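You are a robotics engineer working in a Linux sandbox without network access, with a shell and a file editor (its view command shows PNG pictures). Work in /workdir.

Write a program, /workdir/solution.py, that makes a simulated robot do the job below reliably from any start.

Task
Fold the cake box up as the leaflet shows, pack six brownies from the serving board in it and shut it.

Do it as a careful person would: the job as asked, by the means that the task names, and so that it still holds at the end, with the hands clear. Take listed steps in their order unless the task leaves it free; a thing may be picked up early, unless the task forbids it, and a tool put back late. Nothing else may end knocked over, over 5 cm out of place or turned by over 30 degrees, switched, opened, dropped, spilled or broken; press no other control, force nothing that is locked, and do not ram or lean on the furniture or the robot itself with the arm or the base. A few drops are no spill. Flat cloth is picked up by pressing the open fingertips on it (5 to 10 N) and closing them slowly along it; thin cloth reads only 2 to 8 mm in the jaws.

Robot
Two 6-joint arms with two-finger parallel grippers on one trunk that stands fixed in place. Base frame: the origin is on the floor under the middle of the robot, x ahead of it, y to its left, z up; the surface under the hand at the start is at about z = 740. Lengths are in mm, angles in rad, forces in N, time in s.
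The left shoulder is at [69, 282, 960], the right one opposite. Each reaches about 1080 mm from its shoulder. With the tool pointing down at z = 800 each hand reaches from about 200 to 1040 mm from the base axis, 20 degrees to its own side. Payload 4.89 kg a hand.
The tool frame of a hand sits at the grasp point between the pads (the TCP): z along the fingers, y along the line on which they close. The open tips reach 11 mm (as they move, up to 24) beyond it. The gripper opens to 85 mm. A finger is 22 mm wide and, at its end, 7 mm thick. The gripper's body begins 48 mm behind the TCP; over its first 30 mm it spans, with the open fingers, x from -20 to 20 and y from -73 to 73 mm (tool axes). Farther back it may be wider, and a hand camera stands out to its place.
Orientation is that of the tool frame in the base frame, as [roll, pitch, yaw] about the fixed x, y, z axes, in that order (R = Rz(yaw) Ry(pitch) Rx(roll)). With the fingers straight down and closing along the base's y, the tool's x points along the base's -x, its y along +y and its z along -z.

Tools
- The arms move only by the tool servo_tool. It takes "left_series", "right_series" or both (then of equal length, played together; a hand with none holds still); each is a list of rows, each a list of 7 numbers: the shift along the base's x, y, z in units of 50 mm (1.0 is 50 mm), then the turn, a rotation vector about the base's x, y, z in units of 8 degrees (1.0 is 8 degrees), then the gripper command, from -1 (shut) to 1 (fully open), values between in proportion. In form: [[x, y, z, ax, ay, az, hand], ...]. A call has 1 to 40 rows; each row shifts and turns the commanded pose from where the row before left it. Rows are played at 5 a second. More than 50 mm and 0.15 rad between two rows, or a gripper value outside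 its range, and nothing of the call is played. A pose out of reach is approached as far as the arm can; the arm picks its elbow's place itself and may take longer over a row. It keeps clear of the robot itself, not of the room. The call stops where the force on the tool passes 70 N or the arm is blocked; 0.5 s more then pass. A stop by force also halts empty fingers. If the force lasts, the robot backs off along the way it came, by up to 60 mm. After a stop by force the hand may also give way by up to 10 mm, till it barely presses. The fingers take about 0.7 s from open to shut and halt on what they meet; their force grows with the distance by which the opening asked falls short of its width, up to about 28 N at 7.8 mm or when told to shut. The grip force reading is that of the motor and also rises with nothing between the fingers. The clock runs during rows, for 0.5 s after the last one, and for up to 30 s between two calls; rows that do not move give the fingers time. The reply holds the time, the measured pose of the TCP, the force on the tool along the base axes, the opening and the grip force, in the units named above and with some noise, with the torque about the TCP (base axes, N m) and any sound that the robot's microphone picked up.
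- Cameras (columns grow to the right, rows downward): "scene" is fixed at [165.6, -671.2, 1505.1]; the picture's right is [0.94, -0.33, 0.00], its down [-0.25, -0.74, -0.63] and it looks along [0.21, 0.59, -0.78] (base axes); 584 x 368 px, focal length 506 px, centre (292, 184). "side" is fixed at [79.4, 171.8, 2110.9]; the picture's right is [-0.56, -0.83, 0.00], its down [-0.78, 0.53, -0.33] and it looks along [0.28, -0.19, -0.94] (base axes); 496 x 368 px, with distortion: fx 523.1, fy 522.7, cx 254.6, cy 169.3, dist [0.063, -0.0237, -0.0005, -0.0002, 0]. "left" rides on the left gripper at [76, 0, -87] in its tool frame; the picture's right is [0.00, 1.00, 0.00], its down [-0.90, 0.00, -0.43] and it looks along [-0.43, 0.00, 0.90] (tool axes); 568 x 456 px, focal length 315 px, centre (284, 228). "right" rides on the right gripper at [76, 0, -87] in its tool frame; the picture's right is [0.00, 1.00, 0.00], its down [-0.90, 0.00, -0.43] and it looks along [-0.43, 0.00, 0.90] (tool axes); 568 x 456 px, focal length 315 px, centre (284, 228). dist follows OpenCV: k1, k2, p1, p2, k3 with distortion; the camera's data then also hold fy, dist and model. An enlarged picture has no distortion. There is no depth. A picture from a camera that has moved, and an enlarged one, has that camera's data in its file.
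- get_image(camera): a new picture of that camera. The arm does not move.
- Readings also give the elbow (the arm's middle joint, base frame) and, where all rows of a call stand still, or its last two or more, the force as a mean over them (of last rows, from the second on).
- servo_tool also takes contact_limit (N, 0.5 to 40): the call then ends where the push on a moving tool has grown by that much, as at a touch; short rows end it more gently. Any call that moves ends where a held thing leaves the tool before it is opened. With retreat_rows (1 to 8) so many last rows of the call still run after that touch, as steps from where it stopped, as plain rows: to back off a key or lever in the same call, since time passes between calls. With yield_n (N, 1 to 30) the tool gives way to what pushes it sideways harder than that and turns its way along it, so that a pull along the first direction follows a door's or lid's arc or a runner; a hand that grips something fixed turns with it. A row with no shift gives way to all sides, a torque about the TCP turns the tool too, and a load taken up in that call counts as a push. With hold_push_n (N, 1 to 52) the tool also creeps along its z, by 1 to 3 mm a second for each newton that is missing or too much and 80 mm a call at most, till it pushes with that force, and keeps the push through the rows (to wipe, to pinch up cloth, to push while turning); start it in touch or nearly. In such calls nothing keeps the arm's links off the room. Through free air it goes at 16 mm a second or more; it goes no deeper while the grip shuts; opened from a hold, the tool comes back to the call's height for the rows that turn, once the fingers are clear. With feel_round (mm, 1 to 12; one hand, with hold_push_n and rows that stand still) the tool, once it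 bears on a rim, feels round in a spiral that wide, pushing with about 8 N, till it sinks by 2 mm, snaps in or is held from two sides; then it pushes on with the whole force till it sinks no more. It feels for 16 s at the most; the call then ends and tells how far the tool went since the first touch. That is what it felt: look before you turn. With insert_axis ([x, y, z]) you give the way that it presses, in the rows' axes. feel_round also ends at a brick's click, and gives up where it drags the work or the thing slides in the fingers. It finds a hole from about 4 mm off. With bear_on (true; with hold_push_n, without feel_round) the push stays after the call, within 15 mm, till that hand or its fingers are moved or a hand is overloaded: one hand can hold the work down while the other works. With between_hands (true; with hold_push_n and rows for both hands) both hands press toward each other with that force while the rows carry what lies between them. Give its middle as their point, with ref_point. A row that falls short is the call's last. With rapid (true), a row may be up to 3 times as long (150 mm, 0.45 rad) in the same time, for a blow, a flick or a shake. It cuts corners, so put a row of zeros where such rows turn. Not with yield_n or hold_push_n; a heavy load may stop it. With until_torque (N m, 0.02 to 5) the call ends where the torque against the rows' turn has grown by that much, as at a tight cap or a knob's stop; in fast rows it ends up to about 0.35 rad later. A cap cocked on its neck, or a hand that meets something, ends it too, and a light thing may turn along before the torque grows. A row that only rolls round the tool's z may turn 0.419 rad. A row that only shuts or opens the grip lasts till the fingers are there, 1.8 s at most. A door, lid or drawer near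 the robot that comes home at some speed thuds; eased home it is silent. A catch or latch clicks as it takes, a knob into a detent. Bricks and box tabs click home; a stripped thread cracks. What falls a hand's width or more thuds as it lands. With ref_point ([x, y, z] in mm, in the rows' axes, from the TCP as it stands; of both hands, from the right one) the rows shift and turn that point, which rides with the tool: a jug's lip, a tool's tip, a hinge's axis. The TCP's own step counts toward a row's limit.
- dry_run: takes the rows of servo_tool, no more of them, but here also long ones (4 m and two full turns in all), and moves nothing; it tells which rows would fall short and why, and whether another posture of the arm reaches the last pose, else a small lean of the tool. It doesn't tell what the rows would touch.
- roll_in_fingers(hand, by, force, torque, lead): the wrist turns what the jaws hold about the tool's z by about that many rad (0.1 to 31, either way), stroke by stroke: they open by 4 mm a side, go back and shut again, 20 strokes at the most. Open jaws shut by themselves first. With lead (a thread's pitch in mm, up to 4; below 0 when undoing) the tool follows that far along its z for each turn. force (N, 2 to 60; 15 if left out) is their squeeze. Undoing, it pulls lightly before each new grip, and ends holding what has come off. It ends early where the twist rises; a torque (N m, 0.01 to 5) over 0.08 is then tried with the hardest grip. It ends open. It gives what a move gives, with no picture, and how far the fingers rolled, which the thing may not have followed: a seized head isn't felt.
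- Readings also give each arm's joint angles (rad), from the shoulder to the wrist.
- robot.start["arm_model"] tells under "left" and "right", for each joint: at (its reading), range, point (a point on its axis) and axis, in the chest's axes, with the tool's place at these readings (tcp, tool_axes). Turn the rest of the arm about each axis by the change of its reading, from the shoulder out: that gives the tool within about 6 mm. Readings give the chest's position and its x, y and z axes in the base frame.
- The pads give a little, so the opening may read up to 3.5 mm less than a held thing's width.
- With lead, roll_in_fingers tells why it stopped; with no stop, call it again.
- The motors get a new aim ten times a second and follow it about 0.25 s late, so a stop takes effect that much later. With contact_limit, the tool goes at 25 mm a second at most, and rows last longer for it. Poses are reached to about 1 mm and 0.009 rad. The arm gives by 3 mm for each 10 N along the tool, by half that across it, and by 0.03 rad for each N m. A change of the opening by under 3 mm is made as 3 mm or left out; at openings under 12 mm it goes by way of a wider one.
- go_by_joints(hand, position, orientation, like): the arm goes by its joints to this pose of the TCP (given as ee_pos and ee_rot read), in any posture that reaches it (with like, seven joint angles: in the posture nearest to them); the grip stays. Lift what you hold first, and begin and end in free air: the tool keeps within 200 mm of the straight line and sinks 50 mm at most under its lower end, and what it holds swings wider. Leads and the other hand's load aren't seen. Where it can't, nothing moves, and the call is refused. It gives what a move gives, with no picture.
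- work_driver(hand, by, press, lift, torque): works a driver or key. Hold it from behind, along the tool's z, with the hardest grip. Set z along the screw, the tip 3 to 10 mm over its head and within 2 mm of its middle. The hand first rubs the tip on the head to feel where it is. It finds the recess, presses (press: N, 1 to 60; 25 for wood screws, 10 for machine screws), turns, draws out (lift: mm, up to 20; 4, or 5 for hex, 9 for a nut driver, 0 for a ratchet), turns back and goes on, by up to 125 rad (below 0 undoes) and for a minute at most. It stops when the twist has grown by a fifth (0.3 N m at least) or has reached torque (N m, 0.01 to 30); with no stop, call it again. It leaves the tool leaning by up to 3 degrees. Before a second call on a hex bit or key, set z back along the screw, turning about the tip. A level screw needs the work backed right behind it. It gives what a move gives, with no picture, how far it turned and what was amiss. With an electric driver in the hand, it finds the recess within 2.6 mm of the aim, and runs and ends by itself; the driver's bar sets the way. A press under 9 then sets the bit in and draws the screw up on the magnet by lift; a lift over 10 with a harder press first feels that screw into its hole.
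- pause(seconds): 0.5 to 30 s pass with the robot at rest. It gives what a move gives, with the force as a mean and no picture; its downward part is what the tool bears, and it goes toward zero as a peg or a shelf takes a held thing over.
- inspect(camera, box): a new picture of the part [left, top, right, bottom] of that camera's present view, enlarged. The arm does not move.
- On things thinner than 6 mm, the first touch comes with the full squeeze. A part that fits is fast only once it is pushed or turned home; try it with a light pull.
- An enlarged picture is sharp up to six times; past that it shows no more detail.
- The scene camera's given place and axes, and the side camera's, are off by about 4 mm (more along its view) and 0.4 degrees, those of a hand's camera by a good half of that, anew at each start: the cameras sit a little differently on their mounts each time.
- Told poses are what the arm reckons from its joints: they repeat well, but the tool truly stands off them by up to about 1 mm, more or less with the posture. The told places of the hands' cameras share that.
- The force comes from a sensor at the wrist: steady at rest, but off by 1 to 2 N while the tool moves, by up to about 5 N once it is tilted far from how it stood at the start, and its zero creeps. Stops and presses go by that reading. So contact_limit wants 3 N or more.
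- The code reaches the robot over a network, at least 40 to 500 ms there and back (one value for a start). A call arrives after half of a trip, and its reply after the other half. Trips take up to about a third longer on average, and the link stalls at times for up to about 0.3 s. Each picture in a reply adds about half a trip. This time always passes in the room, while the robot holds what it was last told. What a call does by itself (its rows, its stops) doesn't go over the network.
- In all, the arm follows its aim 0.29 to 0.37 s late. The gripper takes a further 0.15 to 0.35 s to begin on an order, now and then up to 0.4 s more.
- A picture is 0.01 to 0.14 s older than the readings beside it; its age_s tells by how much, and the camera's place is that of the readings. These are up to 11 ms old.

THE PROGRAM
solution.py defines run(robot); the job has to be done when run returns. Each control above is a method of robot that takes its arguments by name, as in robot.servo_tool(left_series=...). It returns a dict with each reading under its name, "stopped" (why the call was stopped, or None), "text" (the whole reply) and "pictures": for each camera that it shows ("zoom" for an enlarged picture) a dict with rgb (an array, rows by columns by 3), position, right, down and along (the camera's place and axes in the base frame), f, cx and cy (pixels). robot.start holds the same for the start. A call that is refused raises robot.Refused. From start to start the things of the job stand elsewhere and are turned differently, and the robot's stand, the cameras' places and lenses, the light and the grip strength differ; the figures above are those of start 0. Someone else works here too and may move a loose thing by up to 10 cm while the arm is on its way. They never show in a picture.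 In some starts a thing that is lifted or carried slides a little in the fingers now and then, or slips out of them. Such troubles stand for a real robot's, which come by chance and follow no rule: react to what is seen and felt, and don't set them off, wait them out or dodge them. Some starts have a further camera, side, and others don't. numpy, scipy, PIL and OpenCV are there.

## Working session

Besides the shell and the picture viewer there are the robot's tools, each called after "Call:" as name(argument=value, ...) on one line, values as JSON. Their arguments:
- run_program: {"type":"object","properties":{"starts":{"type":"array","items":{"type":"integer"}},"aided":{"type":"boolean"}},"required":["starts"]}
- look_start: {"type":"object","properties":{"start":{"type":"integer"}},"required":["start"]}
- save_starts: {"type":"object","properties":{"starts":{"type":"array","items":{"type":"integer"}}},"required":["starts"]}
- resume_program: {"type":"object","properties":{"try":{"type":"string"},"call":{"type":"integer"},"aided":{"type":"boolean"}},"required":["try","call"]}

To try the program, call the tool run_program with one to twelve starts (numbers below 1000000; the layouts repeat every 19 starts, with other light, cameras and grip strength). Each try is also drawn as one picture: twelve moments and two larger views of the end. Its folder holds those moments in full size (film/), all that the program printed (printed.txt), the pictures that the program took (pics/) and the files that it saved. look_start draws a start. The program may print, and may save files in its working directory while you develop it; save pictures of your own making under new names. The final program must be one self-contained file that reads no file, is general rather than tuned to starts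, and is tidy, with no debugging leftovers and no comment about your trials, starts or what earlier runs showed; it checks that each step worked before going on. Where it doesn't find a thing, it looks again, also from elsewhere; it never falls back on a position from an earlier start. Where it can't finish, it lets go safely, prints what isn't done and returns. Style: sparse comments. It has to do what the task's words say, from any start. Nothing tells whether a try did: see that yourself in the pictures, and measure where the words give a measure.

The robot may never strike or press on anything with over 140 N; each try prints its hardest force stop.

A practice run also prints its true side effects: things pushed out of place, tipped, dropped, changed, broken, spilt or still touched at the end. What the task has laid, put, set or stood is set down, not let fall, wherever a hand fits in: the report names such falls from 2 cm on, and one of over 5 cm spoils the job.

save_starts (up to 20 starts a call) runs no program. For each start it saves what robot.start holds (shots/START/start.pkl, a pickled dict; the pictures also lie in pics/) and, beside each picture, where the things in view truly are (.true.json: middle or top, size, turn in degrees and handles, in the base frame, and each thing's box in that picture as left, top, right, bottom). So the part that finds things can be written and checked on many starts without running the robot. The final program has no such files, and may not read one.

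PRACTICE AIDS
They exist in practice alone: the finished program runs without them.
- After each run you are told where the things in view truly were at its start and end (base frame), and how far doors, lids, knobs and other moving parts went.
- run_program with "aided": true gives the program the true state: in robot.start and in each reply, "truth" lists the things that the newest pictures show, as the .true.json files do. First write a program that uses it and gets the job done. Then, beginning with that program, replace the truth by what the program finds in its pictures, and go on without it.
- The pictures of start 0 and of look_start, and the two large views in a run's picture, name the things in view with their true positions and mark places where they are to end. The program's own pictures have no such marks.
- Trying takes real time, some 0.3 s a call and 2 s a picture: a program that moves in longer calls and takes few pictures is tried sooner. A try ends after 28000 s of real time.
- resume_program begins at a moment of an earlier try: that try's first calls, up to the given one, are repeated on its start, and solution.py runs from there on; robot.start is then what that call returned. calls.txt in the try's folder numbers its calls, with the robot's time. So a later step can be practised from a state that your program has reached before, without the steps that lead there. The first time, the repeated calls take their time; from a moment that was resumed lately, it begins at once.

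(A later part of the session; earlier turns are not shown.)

Call:
run_program(starts=[340,341,342,343,344,345,346,347,348,349])

```text
start 340: the program ran to its end; ended at 1022 s after 424 calls; force stops 0; side effects: none; picture: runs/190_start340/film.png
truly, at the start (base frame, mm): cake box middle [638.0, 193.0, 741.0], turned 146.0 degrees; brownie middle [771.0, 7.0, 759.0], turned -136.0 degrees; cake box inside top [637.0, 192.0, 743.0], turned 146.0 degrees; brownie middle [626.0, -152.0, 759.0], turned -134.0 degrees; brownie middle [818.0, 62.0, 759.0], turned -129.0 degrees; brownie middle [725.0, -48.0, 759.0], turned -131.0 degrees; brownie middle [672.0, -97.0, 759.0], turned -127.0 degrees; brownie middle [579.0, -207.0, 759.0], turned -130.0 degrees; cake box right front ear middle [615.0, 339.0, 741.0], turned to 0.0 degrees (shut 90.0, open 0.0); cake box inner wall middle [723.0, 319.0, 741.0], turned to 0.0 degrees (shut 90.0, open 0.0); cake box wall top middle [711.0, 300.0, 741.0], turned to 0.0 degrees (shut 90.0, open 0.0); cake box front wall middle [698.0, 281.0, 741.0], turned to -0.0 degrees (shut 90.0, open 0.0); cake box right side middle [554.0, 250.0, 741.0], turned to 0.0 degrees (shut 90.0, open 0.0); cake box left front ear middle [782.0, 225.0, 741.0], turned to 0.0 degrees (shut 90.0, open 0.0); cake box lid flap middle [467.0, -58.0, 741.0], turned to 0.0 degrees (shut 90.0, open 0.0); cake box left lid wing middle [596.0, -32.0, 741.0], turned to 0.0 degrees (shut 90.0, open 0.0)
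truly, at the end (base frame, mm): cake box middle [634.0, 147.0, 741.0], turned 140.0 degrees; brownie middle [618.0, 199.0, 754.0], turned -130.0 degrees; cake box inside top [633.0, 146.0, 743.0], turned 140.0 degrees; brownie middle [655.0, 168.0, 754.0], turned -131.0 degrees; brownie middle [688.0, 141.0, 754.0], turned -130.0 degrees; brownie middle [580.0, 153.0, 754.0], turned -130.0 degrees; brownie middle [614.0, 124.0, 754.0], turned -131.0 degrees; brownie middle [650.0, 95.0, 754.0], turned -131.0 degrees; cake box right front ear middle [644.0, 248.0, 761.0], turned to 89.5 degrees (shut 90.0, open 0.0); cake box right side middle [572.0, 200.0, 761.0], turned to 89.1 degrees (shut 90.0, open 0.0); cake box right lid wing middle [573.0, 193.0, 764.0], turned to 92.6 degrees (shut 90.0, open 0.0)
truly, parts that move: cake box right front ear turns from 90 (shut) to 0 (open) degrees: 0 at the start, -39.9 to 157.8 on the way, 89.5 at the end; cake box inner wall turns from 90 (shut) to 0 (open) degrees: 0 at the start, -2.1 to 108.8 on the way, 87.6 at the end; cake box wall top turns from 90 (shut) to 0 (open) degrees: 0 at the start, 0 to 108.3 on the way, 91.4 at the end; cake box front wall turns from 90 (shut) to 0 (open) degrees: -0 at the start, -0.1 to 90.8 on the way, 89.2 at the end; cake box right side turns from 90 (shut) to 0 (open) degrees: 0 at the start, 0 to 149.5 on the way, 89.1 at the end; cake box left front ear turns from 90 (shut) to 0 (open) degrees: 0 at the start, -36.8 to 153.2 on the way, 89.5 at the end; cake box lid flap turns from 90 (shut) to 0 (open) degrees: 0 at the start, 0 to 105.7 on the way, 85.3 at the end; cake box left lid wing turns from 90 (shut) to 0 (open) degrees: 0 at the start, 0 to 172 on the way, 93 at the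 end
The box is folded, packed with six brownies and shut.

start 341: the program ran to its end; ended at 1048 s after 415 calls; force stops 0; side effects: none; picture: runs/190_start341/film.png
truly, at the start (base frame, mm): cake box middle [719.0, 202.0, 742.0], turned 123.0 degrees; brownie middle [907.0, 145.0, 759.0], turned -133.0 degrees; cake box inside top [717.0, 201.0, 743.0], turned 123.0 degrees; brownie middle [650.0, -108.0, 759.0], turned -134.0 degrees; brownie middle [750.0, -4.0, 759.0], turned -131.0 degrees; brownie middle [857.0, 93.0, 759.0], turned -140.0 degrees; brownie middle [807.0, 41.0, 759.0], turned -135.0 degrees; brownie middle [700.0, -56.0, 759.0], turned -138.0 degrees; cake box right side middle [664.0, 287.0, 742.0], turned to -0.0 degrees (shut 90.0, open 0.0); leaflet middle [904.0, -187.0, 873.0], turned -154.0 degrees; cake box right front ear middle [754.0, 345.0, 742.0], turned to -0.0 degrees (shut 90.0, open 0.0); cake box right back ear middle [575.0, 229.0, 742.0], turned to 0.0 degrees (shut 90.0, open 0.0); cake box front wall middle [808.0, 260.0, 742.0], turned to -0.1 degrees (shut 90.0, open 0.0); cake box back wall middle [630.0, 144.0, 742.0], turned to -0.1 degrees (shut 90.0, open 0.0); cake box wall top middle [827.0, 272.0, 742.0], turned to -0.0 degrees (shut 90.0, open 0.0); cake box inner wall middle [846.0, 284.0, 742.0], turned to 0.0 degrees (shut 90.0, open 0.0)
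truly, at the end (base frame, mm): cake box middle [658.0, 169.0, 741.0], turned 136.0 degrees; brownie middle [644.0, 221.0, 754.0], turned -134.0 degrees; cake box inside top [657.0, 167.0, 743.0], turned 136.0 degrees; brownie middle [677.0, 189.0, 754.0], turned -134.0 degrees; brownie middle [710.0, 157.0, 754.0], turned -134.0 degrees; brownie middle [602.0, 178.0, 754.0], turned -134.0 degrees; brownie middle [635.0, 146.0, 754.0], turned -134.0 degrees; brownie middle [668.0, 114.0, 754.0], turned -134.0 degrees; cake box right side middle [599.0, 226.0, 761.0], turned to 89.2 degrees (shut 90.0, open 0.0); cake box right lid wing middle [600.0, 218.0, 765.0], turned to 93.0 degrees (shut 90.0, open 0.0); cake box right front ear middle [675.0, 269.0, 761.0], turned to 89.5 degrees (shut 90.0, open 0.0)
truly, parts that move: cake box right side turns from 90 (shut) to 0 (open) degrees: -0 at the start, -0 to 153.1 on the way, 89.2 at the end; cake box right front ear turns from 90 (shut) to 0 (open) degrees: -0 at the start, -53.2 to 161 on the way, 89.5 at the end; cake box right back ear turns from 90 (shut) to 0 (open) degrees: 0 at the start, -53.1 to 157 on the way, 89.2 at the end; cake box front wall turns from 90 (shut) to 0 (open) degrees: -0.1 at the start, -0.1 to 91.4 on the way, 89.2 at the end; cake box back wall turns from 90 (shut) to 0 (open) degrees: -0.1 at the start, -0.1 to 90.6 on the way, 86.8 at the end; cake box wall top turns from 90 (shut) to 0 (open) degrees: -0 at the start, -0 to 102.9 on the way, 92 at the end; cake box inner wall turns from 90 (shut) to 0 (open) degrees: 0 at the start, -2.2 to 106.6 on the way, 86.9 at the end; cake box left lid wing turns from 90 (shut) to 0 (open) degrees: 0 at the start, 0 to 172 on the way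, 93.1 at the end
The box is folded, packed with six brownies and shut.

start 342: the program ran to its end; ended at 595 s after 221 calls; force stops 0; side effects: none; picture: runs/190_start342/film.png
truly, at the start (base frame, mm): cake box middle [374.0, -56.0, 742.0], turned 175.0 degrees; brownie middle [551.0, 113.0, 759.0], turned -96.0 degrees; cake box inside top [373.0, -57.0, 743.0], turned 175.0 degrees; brownie middle [552.0, 40.0, 759.0], turned -91.0 degrees; brownie middle [551.0, 185.0, 759.0], turned -89.0 degrees; brownie middle [545.0, -175.0, 759.0], turned -90.0 degrees; brownie middle [544.0, -31.0, 759.0], turned -87.0 degrees; brownie middle [544.0, -103.0, 759.0], turned -94.0 degrees; leaflet middle [737.0, -6.0, 873.0], turned -89.0 degrees; serving board middle [550.0, 5.0, 744.0], turned -92.0 degrees; snowman head middle [553.0, 413.0, 767.0], turned -90.0 degrees; fir tree middle [649.0, 438.0, 790.0], turned -90.0 degrees; cake box left front ear middle [484.0, 42.0, 742.0], turned to -0.0 degrees (shut 90.0, open 0.0); fence panel middle [605.0, 438.0, 766.0], turned -90.0 degrees; cake box left lid wing middle [446.0, -273.0, 741.0], turned to 0.0 degrees (shut 90.0, open 0.0); cake box inner wall middle [387.0, 95.0, 742.0], turned to 0.0 degrees (shut 90.0, open 0.0)
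truly, at the end (base frame, mm): cake box middle [353.0, 62.0, 741.0], turned -177.0 degrees; brownie middle [551.0, 113.0, 759.0], turned -96.0 degrees; cake box inside top [353.0, 60.0, 743.0], turned -177.0 degrees; brownie middle [552.0, 40.0, 759.0], turned -91.0 degrees; brownie middle [551.0, 185.0, 759.0], turned -89.0 degrees; brownie middle [545.0, -175.0, 759.0], turned -90.0 degrees; brownie middle [544.0, -31.0, 759.0], turned -87.0 degrees; brownie middle [544.0, -103.0, 759.0], turned -94.0 degrees; cake box lid middle [363.0, -131.0, 798.0], turned to -0.7 degrees (shut 90.0, open 0.0); cake box lid flap middle [367.0, -216.0, 843.0], turned to 0.3 degrees (shut 90.0, open 0.0); cake box left lid wing middle [439.0, -123.0, 812.0], turned to 93.4 degrees (shut 90.0, open 0.0); cake box right lid wing middle [271.0, -138.0, 800.0], turned to 1.3 degrees (shut 90.0, open 0.0); cake box back wall middle [359.0, -42.0, 751.0], turned to 28.5 degrees (shut 90.0, open 0.0); cake box right back ear middle [298.0, -28.0, 761.0], turned to 80.4 degrees (shut 90.0, open 0.0); cake box left back ear middle [418.0, -22.0, 761.0], turned to 80.7 degrees (shut 90.0, open 0.0); cake box right side middle [271.0, 58.0, 761.0], turned to 88.4 degrees (shut 90.0, open 0.0)
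truly, parts that move: cake box left front ear turns from 90 (shut) to 0 (open) degrees: -0 at the start, -41.9 to 152.3 on the way, 89.5 at the end; cake box left lid wing turns from 90 (shut) to 0 (open) degrees: 0 at the start, 0 to 172 on the way, 93.4 at the end; cake box inner wall turns from 90 (shut) to 0 (open) degrees: 0 at the start, -0.8 to 108.6 on the way, 96.8 at the end; cake box left back ear turns from 90 (shut) to 0 (open) degrees: 0 at the start, -41.8 to 156.1 on the way, 80.7 at the end; cake box lid flap turns from 90 (shut) to 0 (open) degrees: -0 at the start, -0 to 0.3 on the way, 0.3 at the end; cake box wall top turns from 90 (shut) to 0 (open) degrees: 0 at the start, 0 to 99.7 on the way, 82.1 at the end; cake box lid turns from 90 (shut) to 0 (open) degrees: 0.1 at the start, -1.2 to 0.9 on the way, -0.7 at the end; cake box front wall turns from 90 (shut) to 0 (open) degrees: -0 at the start, -0.1 to 91.4 on the way, 89.3 at the end
Stopped, as a wing or the flap did not come up. Not done: folding the lid's wings and flap, pressing the tabs home, packing the brownies, shutting the box.

start 343: the program ran to its end; ended at 1164 s after 434 calls; force stops 0; side effects: none; picture: runs/190_start343/film.png
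truly, at the start (base frame, mm): cake box middle [567.0, 21.0, 742.0], turned -50.0 degrees; brownie middle [810.0, 8.0, 759.0], turned -135.0 degrees; cake box inside top [569.0, 22.0, 743.0], turned -50.0 degrees; brownie middle [623.0, -212.0, 759.0], turned -129.0 degrees; brownie middle [854.0, 64.0, 759.0], turned -128.0 degrees; brownie middle [713.0, -99.0, 759.0], turned -126.0 degrees; brownie middle [765.0, -49.0, 759.0], turned -130.0 degrees; brownie middle [668.0, -156.0, 759.0], turned -133.0 degrees; leaflet middle [820.0, -332.0, 873.0], turned -131.0 degrees; cake box left back ear middle [584.0, 166.0, 742.0], turned to 0.0 degrees (shut 90.0, open 0.0); cake box left side middle [503.0, 99.0, 742.0], turned to -0.0 degrees (shut 90.0, open 0.0); cake box back wall middle [649.0, 89.0, 742.0], turned to -0.1 degrees (shut 90.0, open 0.0); cake box left lid wing middle [670.0, 225.0, 741.0], turned to 0.0 degrees (shut 90.0, open 0.0); cake box left front ear middle [420.0, 30.0, 742.0], turned to -0.0 degrees (shut 90.0, open 0.0); cake box lid middle [727.0, 153.0, 741.0], turned to 0.1 degrees (shut 90.0, open 0.0); cake box front wall middle [485.0, -47.0, 742.0], turned to -0.0 degrees (shut 90.0, open 0.0)
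truly, at the end (base frame, mm): cake box middle [591.0, 54.0, 741.0], turned -42.0 degrees; brownie middle [538.0, 65.0, 754.0], turned -132.0 degrees; cake box inside top [592.0, 55.0, 743.0], turned -42.0 degrees; brownie middle [572.0, 33.0, 754.0], turned -133.0 degrees; brownie middle [604.0, 2.0, 754.0], turned -132.0 degrees; brownie middle [578.0, 110.0, 754.0], turned -133.0 degrees; brownie middle [613.0, 78.0, 754.0], turned -132.0 degrees; brownie middle [646.0, 47.0, 754.0], turned -132.0 degrees; leaflet middle [820.0, -332.0, 873.0], turned -131.0 degrees; cake box left lid wing middle [538.0, 109.0, 765.0], turned to 93.6 degrees (shut 90.0, open 0.0); cake box left side middle [531.0, 109.0, 761.0], turned to 89.6 degrees (shut 90.0, open 0.0)
truly, parts that move: cake box left back ear turns from 90 (shut) to 0 (open) degrees: 0 at the start, -35.3 to 157.5 on the way, 89.2 at the end; cake box left side turns from 90 (shut) to 0 (open) degrees: -0 at the start, -0 to 148.4 on the way, 89.6 at the end; cake box back wall turns from 90 (shut) to 0 (open) degrees: -0.1 at the start, -0.1 to 90.6 on the way, 86.8 at the end; cake box left lid wing turns from 90 (shut) to 0 (open) degrees: 0 at the start, 0 to 172 on the way, 93.6 at the end; cake box left front ear turns from 90 (shut) to 0 (open) degrees: -0 at the start, -35.4 to 161.9 on the way, 89.5 at the end; cake box lid turns from 90 (shut) to 0 (open) degrees: 0.1 at the start, -0.4 to 93.9 on the way, 93.9 at the end; cake box front wall turns from 90 (shut) to 0 (open) degrees: -0 at the start, -0 to 90.8 on the way, 89.2 at the end; cake box right front ear turns from 90 (shut) to 0 (open) degrees: -0 at the start, -68 to 154.9 on the way, 89.5 at the end
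The box is folded, packed with six brownies and shut.

start 344: the program ran to its end; ended at 1003 s after 455 calls; force stops 0; side effects: none; picture: runs/190_start344/film.png
truly, at the start (base frame, mm): cake box middle [568.0, 36.0, 741.0], turned 102.0 degrees; brownie middle [892.0, 58.0, 759.0], turned -134.0 degrees; cake box inside top [566.0, 36.0, 743.0], turned 102.0 degrees; brownie middle [791.0, -45.0, 759.0], turned -136.0 degrees; brownie middle [842.0, 7.0, 759.0], turned -141.0 degrees; brownie middle [734.0, -89.0, 759.0], turned -132.0 degrees; brownie middle [632.0, -191.0, 759.0], turned -135.0 degrees; brownie middle [683.0, -140.0, 759.0], turned -139.0 degrees; cake box right side middle [547.0, 136.0, 741.0], turned to 0.0 degrees (shut 90.0, open 0.0); cake box right back ear middle [444.0, 114.0, 741.0], turned to 0.0 degrees (shut 90.0, open 0.0); cake box right front ear middle [652.0, 157.0, 741.0], turned to 0.0 degrees (shut 90.0, open 0.0); cake box back wall middle [464.0, 15.0, 741.0], turned to -0.0 degrees (shut 90.0, open 0.0); cake box front wall middle [672.0, 58.0, 741.0], turned to -0.0 degrees (shut 90.0, open 0.0); cake box left back ear middle [485.0, -84.0, 741.0], turned to 0.0 degrees (shut 90.0, open 0.0); cake box left side middle [588.0, -63.0, 741.0], turned to 0.0 degrees (shut 90.0, open 0.0); cake box wall top middle [694.0, 63.0, 741.0], turned to -0.0 degrees (shut 90.0, open 0.0)
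truly, at the end (base frame, mm): cake box middle [658.0, 103.0, 741.0], turned 134.0 degrees; brownie middle [647.0, 155.0, 754.0], turned -136.0 degrees; cake box inside top [657.0, 101.0, 743.0], turned 134.0 degrees; brownie middle [679.0, 122.0, 754.0], turned -136.0 degrees; brownie middle [710.0, 89.0, 754.0], turned -136.0 degrees; brownie middle [603.0, 113.0, 754.0], turned -136.0 degrees; brownie middle [634.0, 82.0, 754.0], turned -137.0 degrees; brownie middle [666.0, 48.0, 754.0], turned -137.0 degrees
truly, parts that move: cake box right side turns from 90 (shut) to 0 (open) degrees: 0 at the start, 0 to 154 on the way, 89.1 at the end; cake box right back ear turns from 90 (shut) to 0 (open) degrees: 0 at the start, -56 to 154.9 on the way, 89.2 at the end; cake box right front ear turns from 90 (shut) to 0 (open) degrees: 0 at the start, -56 to 158.4 on the way, 89.5 at the end; cake box back wall turns from 90 (shut) to 0 (open) degrees: -0 at the start, -0.2 to 90.6 on the way, 86.8 at the end; cake box front wall turns from 90 (shut) to 0 (open) degrees: -0 at the start, -0.1 to 90.6 on the way, 89.2 at the end; cake box left back ear turns from 90 (shut) to 0 (open) degrees: 0 at the start, -28.5 to 156.8 on the way, 89.2 at the end; cake box left side turns from 90 (shut) to 0 (open) degrees: 0 at the start, 0 to 146.8 on the way, 89.1 at the end; cake box wall top turns from 90 (shut) to 0 (open) degrees: -0 at the start, -0 to 103.8 on the way, 91.7 at the end
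The box is folded, packed with six brownies and shut.

start 345: the program ran to its end; ended at 460 s after 164 calls; force stops 0; side effects: none; picture: runs/190_start345/film.png
truly, at the start (base frame, mm): cake box middle [659.0, 134.0, 741.0], turned 113.0 degrees; brownie middle [728.0, -92.0, 759.0], turned -136.0 degrees; cake box inside top [658.0, 133.0, 743.0], turned 113.0 degrees; brownie middle [671.0, -136.0, 759.0], turned -132.0 degrees; brownie middle [779.0, -40.0, 759.0], turned -141.0 degrees; brownie middle [569.0, -238.0, 759.0], turned -135.0 degrees; brownie middle [620.0, -187.0, 759.0], turned -139.0 degrees; brownie middle [830.0, 11.0, 759.0], turned -134.0 degrees; cake box right side middle [620.0, 227.0, 741.0], turned to 0.0 degrees (shut 90.0, open 0.0); leaflet middle [879.0, -260.0, 873.0], turned -141.0 degrees; cake box right back ear middle [523.0, 186.0, 741.0], turned to 0.0 degrees (shut 90.0, open 0.0); cake box right front ear middle [719.0, 269.0, 741.0], turned to 0.0 degrees (shut 90.0, open 0.0); serving board middle [701.0, -115.0, 744.0], turned -137.0 degrees; cake box back wall middle [562.0, 93.0, 741.0], turned to -0.0 degrees (shut 90.0, open 0.0); cake box front wall middle [757.0, 175.0, 741.0], turned to -0.0 degrees (shut 90.0, open 0.0); cake box wall top middle [778.0, 184.0, 741.0], turned to 0.0 degrees (shut 90.0, open 0.0)
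truly, at the end (base frame, mm): cake box middle [646.0, 105.0, 741.0], turned 134.0 degrees; brownie middle [728.0, -92.0, 759.0], turned -136.0 degrees; cake box inside top [645.0, 104.0, 743.0], turned 134.0 degrees; brownie middle [671.0, -136.0, 759.0], turned -132.0 degrees; brownie middle [779.0, -40.0, 759.0], turned -141.0 degrees; brownie middle [569.0, -238.0, 759.0], turned -135.0 degrees; brownie middle [620.0, -187.0, 759.0], turned -139.0 degrees; brownie middle [830.0, 11.0, 759.0], turned -134.0 degrees; cake box left front ear middle [751.0, 124.0, 763.0], turned to 78.5 degrees (shut 90.0, open 0.0); cake box right front ear middle [669.0, 208.0, 762.0], turned to 79.9 degrees (shut 90.0, open 0.0); cake box inner wall middle [756.0, 210.0, 742.0], turned to 0.2 degrees (shut 90.0, open 0.0); cake box wall top middle [739.0, 195.0, 742.0], turned to -0.2 degrees (shut 90.0, open 0.0); cake box front wall middle [723.0, 179.0, 742.0], turned to 0.2 degrees (shut 90.0, open 0.0); cake box left back ear middle [626.0, 1.0, 762.0], turned to 79.6 degrees (shut 90.0, open 0.0); cake box right back ear middle [542.0, 88.0, 762.0], turned to 80.6 degrees (shut 90.0, open 0.0); cake box right side middle [589.0, 164.0, 761.0], turned to 87.7 degrees (shut 90.0, open 0.0)
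truly, parts that move: cake box right side turns from 90 (shut) to 0 (open) degrees: 0 at the start, 0 to 151.4 on the way, 87.7 at the end; cake box right back ear turns from 90 (shut) to 0 (open) degrees: 0 at the start, -47.1 to 157.2 on the way, 80.6 at the end; cake box right front ear turns from 90 (shut) to 0 (open) degrees: 0 at the start, -47.1 to 156 on the way, 79.9 at the end; cake box back wall turns from 90 (shut) to 0 (open) degrees: -0 at the start, -0 to 0.8 on the way, 0.2 at the end; cake box front wall turns from 90 (shut) to 0 (open) degrees: -0 at the start, -0.1 to 0.9 on the way, 0.2 at the end; cake box wall top turns from 90 (shut) to 0 (open) degrees: 0 at the start, -0.5 to 0 on the way, -0.2 at the end; cake box right lid wing turns from 90 (shut) to 0 (open) degrees: 0 at the start, 0 to 0 on the way, 0 at the end; cake box left lid wing turns from 90 (shut) to 0 (open) degrees: 0 at the start, 0 to 0.1 on the way, 0.1 at the end
Stopped, as the front wall did not come up. Not done: rolling the front wall, folding the back wall, folding the lid's wings and flap, pressing the tabs home, packing the brownies, shutting the box.

start 346: the program ran to its end; ended at 1030 s after 444 calls; force stops 0; side effects: none; picture: runs/190_start346/film.png
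truly, at the start (base frame, mm): cake box middle [506.0, -78.0, 741.0], turned 174.0 degrees; brownie middle [724.0, 91.0, 759.0], turned -87.0 degrees; cake box inside top [506.0, -79.0, 743.0], turned 174.0 degrees; brownie middle [760.0, -195.0, 759.0], turned -81.0 degrees; brownie middle [735.0, 20.0, 759.0], turned -82.0 degrees; brownie middle [713.0, 162.0, 759.0], turned -80.0 degrees; brownie middle [738.0, -52.0, 759.0], turned -78.0 degrees; brownie middle [749.0, -124.0, 759.0], turned -85.0 degrees; cake box inner wall middle [521.0, 73.0, 741.0], turned to 0.0 degrees (shut 90.0, open 0.0); cake box wall top middle [519.0, 51.0, 741.0], turned to 0.0 degrees (shut 90.0, open 0.0); cake box front wall middle [517.0, 28.0, 741.0], turned to -0.0 degrees (shut 90.0, open 0.0); cake box left front ear middle [617.0, 19.0, 741.0], turned to 0.0 degrees (shut 90.0, open 0.0); cake box right front ear middle [416.0, 39.0, 741.0], turned to 0.0 degrees (shut 90.0, open 0.0); cake box left lid wing middle [577.0, -295.0, 741.0], turned to 0.0 degrees (shut 90.0, open 0.0); cake box lid middle [486.0, -284.0, 741.0], turned to 0.0 degrees (shut 90.0, open 0.0); cake box left back ear middle [596.0, -192.0, 741.0], turned to 0.0 degrees (shut 90.0, open 0.0)
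truly, at the end (base frame, mm): cake box middle [542.0, -27.0, 741.0], turned -171.0 degrees; brownie middle [492.0, -5.0, 754.0], turned -81.0 degrees; cake box inside top [542.0, -29.0, 743.0], turned -171.0 degrees; brownie middle [538.0, 2.0, 754.0], turned -80.0 degrees; brownie middle [582.0, 9.0, 754.0], turned -80.0 degrees; brownie middle [501.0, -65.0, 754.0], turned -80.0 degrees; brownie middle [547.0, -56.0, 754.0], turned -171.0 degrees; brownie middle [593.0, -49.0, 754.0], turned -81.0 degrees; wafer roll middle [695.0, 485.0, 762.0], turned 0.0 degrees; cake box right back ear middle [497.0, -119.0, 761.0], turned to 89.2 degrees (shut 90.0, open 0.0); snowman head middle [753.0, 413.0, 767.0], turned -90.0 degrees; cake box back wall middle [556.0, -114.0, 761.0], turned to 86.9 degrees (shut 90.0, open 0.0); cake box wall top middle [529.0, 55.0, 780.0], turned to 91.7 degrees (shut 90.0, open 0.0); snowman body middle [753.0, 463.0, 766.0], turned -90.0 degrees; cake box front wall middle [528.0, 58.0, 761.0], turned to 89.2 degrees (shut 90.0, open 0.0); cake box right front ear middle [472.0, 46.0, 761.0], turned to 89.5 degrees (shut 90.0, open 0.0)
truly, parts that move: cake box inner wall turns from 90 (shut) to 0 (open) degrees: 0 at the start, -2 to 106.9 on the way, 87.3 at the end; cake box wall top turns from 90 (shut) to 0 (open) degrees: 0 at the start, 0 to 108.7 on the way, 91.7 at the end; cake box front wall turns from 90 (shut) to 0 (open) degrees: -0 at the start, -0.1 to 92.2 on the way, 89.2 at the end; cake box left front ear turns from 90 (shut) to 0 (open) degrees: 0 at the start, -38.2 to 152.2 on the way, 89.5 at the end; cake box right front ear turns from 90 (shut) to 0 (open) degrees: 0 at the start, -33.9 to 157.6 on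 the way, 89.5 at the end; cake box left lid wing turns from 90 (shut) to 0 (open) degrees: 0 at the start, 0 to 172 on the way, 92.8 at the end; cake box lid turns from 90 (shut) to 0 (open) degrees: 0 at the start, -0.6 to 94.4 on the way, 94.4 at the end; cake box left back ear turns from 90 (shut) to 0 (open) degrees: 0 at the start, -38.2 to 156.9 on the way, 89.2 at the end
The box is folded, packed with six brownies and shut.

start 347: the program ran to its end; ended at 1220 s after 486 calls; force stops 0; side effects: none; picture: runs/190_start347/film.png
truly, at the start (base frame, mm): cake box middle [694.0, 187.0, 741.0], turned 137.0 degrees; brownie middle [669.0, -123.0, 759.0], turned -137.0 degrees; cake box inside top [693.0, 186.0, 743.0], turned 137.0 degrees; brownie middle [821.0, 31.0, 759.0], turned -139.0 degrees; brownie middle [869.0, 84.0, 759.0], turned -132.0 degrees; brownie middle [620.0, -176.0, 759.0], turned -133.0 degrees; brownie middle [717.0, -69.0, 759.0], turned -130.0 degrees; brownie middle [772.0, -22.0, 759.0], turned -134.0 degrees; cake box right side middle [619.0, 256.0, 741.0], turned to 0.0 degrees (shut 90.0, open 0.0); cake box right front ear middle [692.0, 335.0, 741.0], turned to 0.0 degrees (shut 90.0, open 0.0); cake box right back ear middle [548.0, 178.0, 741.0], turned to 0.0 degrees (shut 90.0, open 0.0); cake box front wall middle [766.0, 266.0, 741.0], turned to -0.0 degrees (shut 90.0, open 0.0); cake box back wall middle [622.0, 109.0, 741.0], turned to -0.0 degrees (shut 90.0, open 0.0); cake box wall top middle [781.0, 283.0, 741.0], turned to 0.0 degrees (shut 90.0, open 0.0); cake box inner wall middle [796.0, 299.0, 741.0], turned to 0.0 degrees (shut 90.0, open 0.0); leaflet middle [877.0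, -206.0, 873.0], turned -147.0 degrees
truly, at the end (base frame, mm): cake box middle [644.0, 129.0, 741.0], turned 138.0 degrees; brownie middle [630.0, 181.0, 754.0], turned -133.0 degrees; cake box inside top [643.0, 127.0, 743.0], turned 138.0 degrees; brownie middle [666.0, 152.0, 754.0], turned -133.0 degrees; brownie middle [699.0, 120.0, 754.0], turned -133.0 degrees; brownie middle [590.0, 138.0, 754.0], turned -133.0 degrees; brownie middle [623.0, 108.0, 754.0], turned 138.0 degrees; brownie middle [658.0, 75.0, 754.0], turned -132.0 degrees; cake box right side middle [584.0, 184.0, 761.0], turned to 89.1 degrees (shut 90.0, open 0.0); cake box right front ear middle [658.0, 229.0, 761.0], turned to 89.5 degrees (shut 90.0, open 0.0); cake box right lid wing middle [585.0, 177.0, 765.0], turned to 93.2 degrees (shut 90.0, open 0.0)
truly, parts that move: cake box right side turns from 90 (shut) to 0 (open) degrees: 0 at the start, 0 to 148.7 on the way, 89.1 at the end; cake box right front ear turns from 90 (shut) to 0 (open) degrees: 0 at the start, -36.3 to 158 on the way, 89.5 at the end; cake box right back ear turns from 90 (shut) to 0 (open) degrees: 0 at the start, -36.2 to 158.7 on the way, 89.2 at the end; cake box front wall turns from 90 (shut) to 0 (open) degrees: -0 at the start, -0.1 to 90.7 on the way, 89.2 at the end; cake box back wall turns from 90 (shut) to 0 (open) degrees: -0 at the start, -0.1 to 90.6 on the way, 86.8 at the end; cake box wall top turns from 90 (shut) to 0 (open) degrees: 0 at the start, 0 to 102.2 on the way, 91.3 at the end; cake box inner wall turns from 90 (shut) to 0 (open) degrees: 0 at the start, -2.7 to 102.9 on the way, 87.7 at the end; cake box left lid wing turns from 90 (shut) to 0 (open) degrees: 0 at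 the start, 0 to 172 on the way, 93.5 at the end
The box is folded, packed with six brownies and shut.

start 348: the program ran to its end; ended at 913 s after 416 calls; force stops 0; side effects: none; picture: runs/190_start348/film.png
truly, at the start (base frame, mm): cake box middle [414.0, 48.0, 741.0], turned 153.0 degrees; brownie middle [651.0, 30.0, 759.0], turned -86.0 degrees; cake box inside top [413.0, 46.0, 743.0], turned 153.0 degrees; brownie middle [644.0, 102.0, 759.0], turned -91.0 degrees; brownie middle [649.0, -42.0, 759.0], turned -82.0 degrees; brownie middle [636.0, 173.0, 759.0], turned -84.0 degrees; brownie middle [656.0, -114.0, 759.0], turned -89.0 degrees; brownie middle [664.0, -186.0, 759.0], turned -85.0 degrees; cake box left back ear middle [457.0, -92.0, 741.0], turned to 0.0 degrees (shut 90.0, open 0.0); cake box inner wall middle [482.0, 183.0, 741.0], turned to 0.0 degrees (shut 90.0, open 0.0); cake box left lid wing middle [402.0, -181.0, 741.0], turned to 0.0 degrees (shut 90.0, open 0.0); snowman head middle [653.0, 413.0, 767.0], turned -90.0 degrees; cake box wall top middle [472.0, 163.0, 741.0], turned to 0.0 degrees (shut 90.0, open 0.0); cake box front wall middle [462.0, 143.0, 741.0], turned to -0.0 degrees (shut 90.0, open 0.0); cake box left side middle [505.0, 3.0, 741.0], turned to 0.0 degrees (shut 90.0, open 0.0); wafer roll middle [595.0, 485.0, 762.0], turned 0.0 degrees
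truly, at the end (base frame, mm): cake box middle [458.0, -6.0, 741.0], turned -175.0 degrees; brownie middle [410.0, 19.0, 754.0], turned -85.0 degrees; cake box inside top [459.0, -8.0, 743.0], turned -175.0 degrees; brownie middle [455.0, 23.0, 754.0], turned -85.0 degrees; brownie middle [501.0, 28.0, 754.0], turned -85.0 degrees; brownie middle [415.0, -41.0, 754.0], turned -85.0 degrees; brownie middle [461.0, -37.0, 754.0], turned -85.0 degrees; brownie middle [506.0, -33.0, 754.0], turned -85.0 degrees; cake box wall top middle [451.0, 77.0, 780.0], turned to 91.7 degrees (shut 90.0, open 0.0); cake box back wall middle [466.0, -94.0, 761.0], turned to 86.8 degrees (shut 90.0, open 0.0); cake box right back ear middle [406.0, -95.0, 761.0], turned to 89.2 degrees (shut 90.0, open 0.0); cake box front wall middle [451.0, 80.0, 761.0], turned to 89.2 degrees (shut 90.0, open 0.0); cake box left front ear middle [508.0, 82.0, 761.0], turned to 89.5 degrees (shut 90.0, open 0.0); cake box inner wall middle [451.0, 73.0, 761.0], turned to 87.2 degrees (shut 90.0, open 0.0); cake box lid flap middle [452.0, 69.0, 763.0], turned to 85.2 degrees (shut 90.0, open 0.0); fence panel middle [705.0, 438.0, 766.0], turned -90.0 degrees
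truly, parts that move: cake box left back ear turns from 90 (shut) to 0 (open) degrees: 0 at the start, -33.5 to 154.8 on the way, 89.2 at the end; cake box inner wall turns from 90 (shut) to 0 (open) degrees: 0 at the start, -1.5 to 109.7 on the way, 87.2 at the end; cake box left lid wing turns from 90 (shut) to 0 (open) degrees: 0 at the start, 0 to 172 on the way, 92.4 at the end; cake box wall top turns from 90 (shut) to 0 (open) degrees: 0 at the start, 0 to 104.4 on the way, 91.7 at the end; cake box front wall turns from 90 (shut) to 0 (open) degrees: -0 at the start, -0.1 to 91.1 on the way, 89.2 at the end; cake box left side turns from 90 (shut) to 0 (open) degrees: 0 at the start, 0 to 148 on the way, 89.2 at the end; cake box back wall turns from 90 (shut) to 0 (open) degrees: -0 at the start, -0.1 to 90.6 on the way, 86.8 at the end; cake box lid turns from 90 (shut) to 0 (open) degrees: 0 at the start, -0.9 to 94 on the way, 94 at the end
The box is folded, packed with six brownies and shut.

start 349: the program ran to its end; ended at 988 s after 453 calls; force stops 0; side effects: none; picture: runs/190_start349/film.png
truly, at the start (base frame, mm): cake box middle [604.0, 63.0, 742.0], turned -51.0 degrees; brownie middle [644.0, -217.0, 759.0], turned -133.0 degrees; cake box inside top [606.0, 64.0, 743.0], turned -51.0 degrees; brownie middle [599.0, -274.0, 759.0], turned -129.0 degrees; brownie middle [740.0, -110.0, 759.0], turned -130.0 degrees; brownie middle [830.0, 3.0, 759.0], turned -128.0 degrees; brownie middle [785.0, -54.0, 759.0], turned -135.0 degrees; brownie middle [689.0, -161.0, 759.0], turned -126.0 degrees; cake box left side middle [540.0, 141.0, 742.0], turned to -0.0 degrees (shut 90.0, open 0.0); cake box left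 front ear middle [457.0, 73.0, 742.0], turned to -0.0 degrees (shut 90.0, open 0.0); cake box left back ear middle [622.0, 208.0, 742.0], turned to 0.0 degrees (shut 90.0, open 0.0); cake box front wall middle [522.0, -4.0, 742.0], turned to -0.0 degrees (shut 90.0, open 0.0); cake box back wall middle [687.0, 130.0, 742.0], turned to -0.1 degrees (shut 90.0, open 0.0); cake box wall top middle [504.0, -19.0, 742.0], turned to 0.0 degrees (shut 90.0, open 0.0); cake box inner wall middle [487.0, -33.0, 742.0], turned to 0.0 degrees (shut 90.0, open 0.0); cake box right side middle [668.0, -15.0, 742.0], turned to -0.0 degrees (shut 90.0, open 0.0)
truly, at the end (base frame, mm): cake box middle [569.0, -11.0, 741.0], turned -42.0 degrees; brownie middle [517.0, -1.0, 754.0], turned -132.0 degrees; cake box inside top [570.0, -10.0, 743.0], turned -42.0 degrees; brownie middle [549.0, -32.0, 754.0], turned -132.0 degrees; brownie middle [584.0, -63.0, 754.0], turned -132.0 degrees; brownie middle [556.0, 43.0, 754.0], turned -132.0 degrees; brownie middle [590.0, 14.0, 754.0], turned 138.0 degrees; brownie middle [622.0, -17.0, 754.0], turned -132.0 degrees; cake box right front ear middle [556.0, -112.0, 761.0], turned to 89.5 degrees (shut 90.0, open 0.0); cake box wall top middle [513.0, -74.0, 780.0], turned to 91.2 degrees (shut 90.0, open 0.0); cake box left back ear middle [580.0, 90.0, 761.0], turned to 89.2 degrees (shut 90.0, open 0.0); cake box front wall middle [511.0, -76.0, 761.0], turned to 89.2 degrees (shut 90.0, open 0.0); leaflet middle [821.0, -295.0, 873.0], turned -137.0 degrees; cake box inner wall middle [516.0, -71.0, 761.0], turned to 87.8 degrees (shut 90.0, open 0.0); cake box lid flap middle [519.0, -67.0, 763.0], turned to 85.4 degrees (shut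 90.0, open 0.0)
truly, parts that move: cake box left side turns from 90 (shut) to 0 (open) degrees: -0 at the start, -0 to 146 on the way, 89.2 at the end; cake box left front ear turns from 90 (shut) to 0 (open) degrees: -0 at the start, -27 to 156.8 on the way, 89.5 at the end; cake box left back ear turns from 90 (shut) to 0 (open) degrees: 0 at the start, -27 to 156.5 on the way, 89.2 at the end; cake box front wall turns from 90 (shut) to 0 (open) degrees: -0 at the start, -0.1 to 90.7 on the way, 89.2 at the end; cake box back wall turns from 90 (shut) to 0 (open) degrees: -0.1 at the start, -0.3 to 90.6 on the way, 86.8 at the end; cake box wall top turns from 90 (shut) to 0 (open) degrees: 0 at the start, 0 to 104.6 on the way, 91.2 at the end; cake box inner wall turns from 90 (shut) to 0 (open) degrees: 0 at the start, -2.7 to 107.4 on the way, 87.8 at the end; cake box right side turns from 90 (shut) to 0 (open) degrees: -0 at the start, -0 to 156.4 on the way, 89.2 at the end
The box is folded, packed with six brownies and shut.
```

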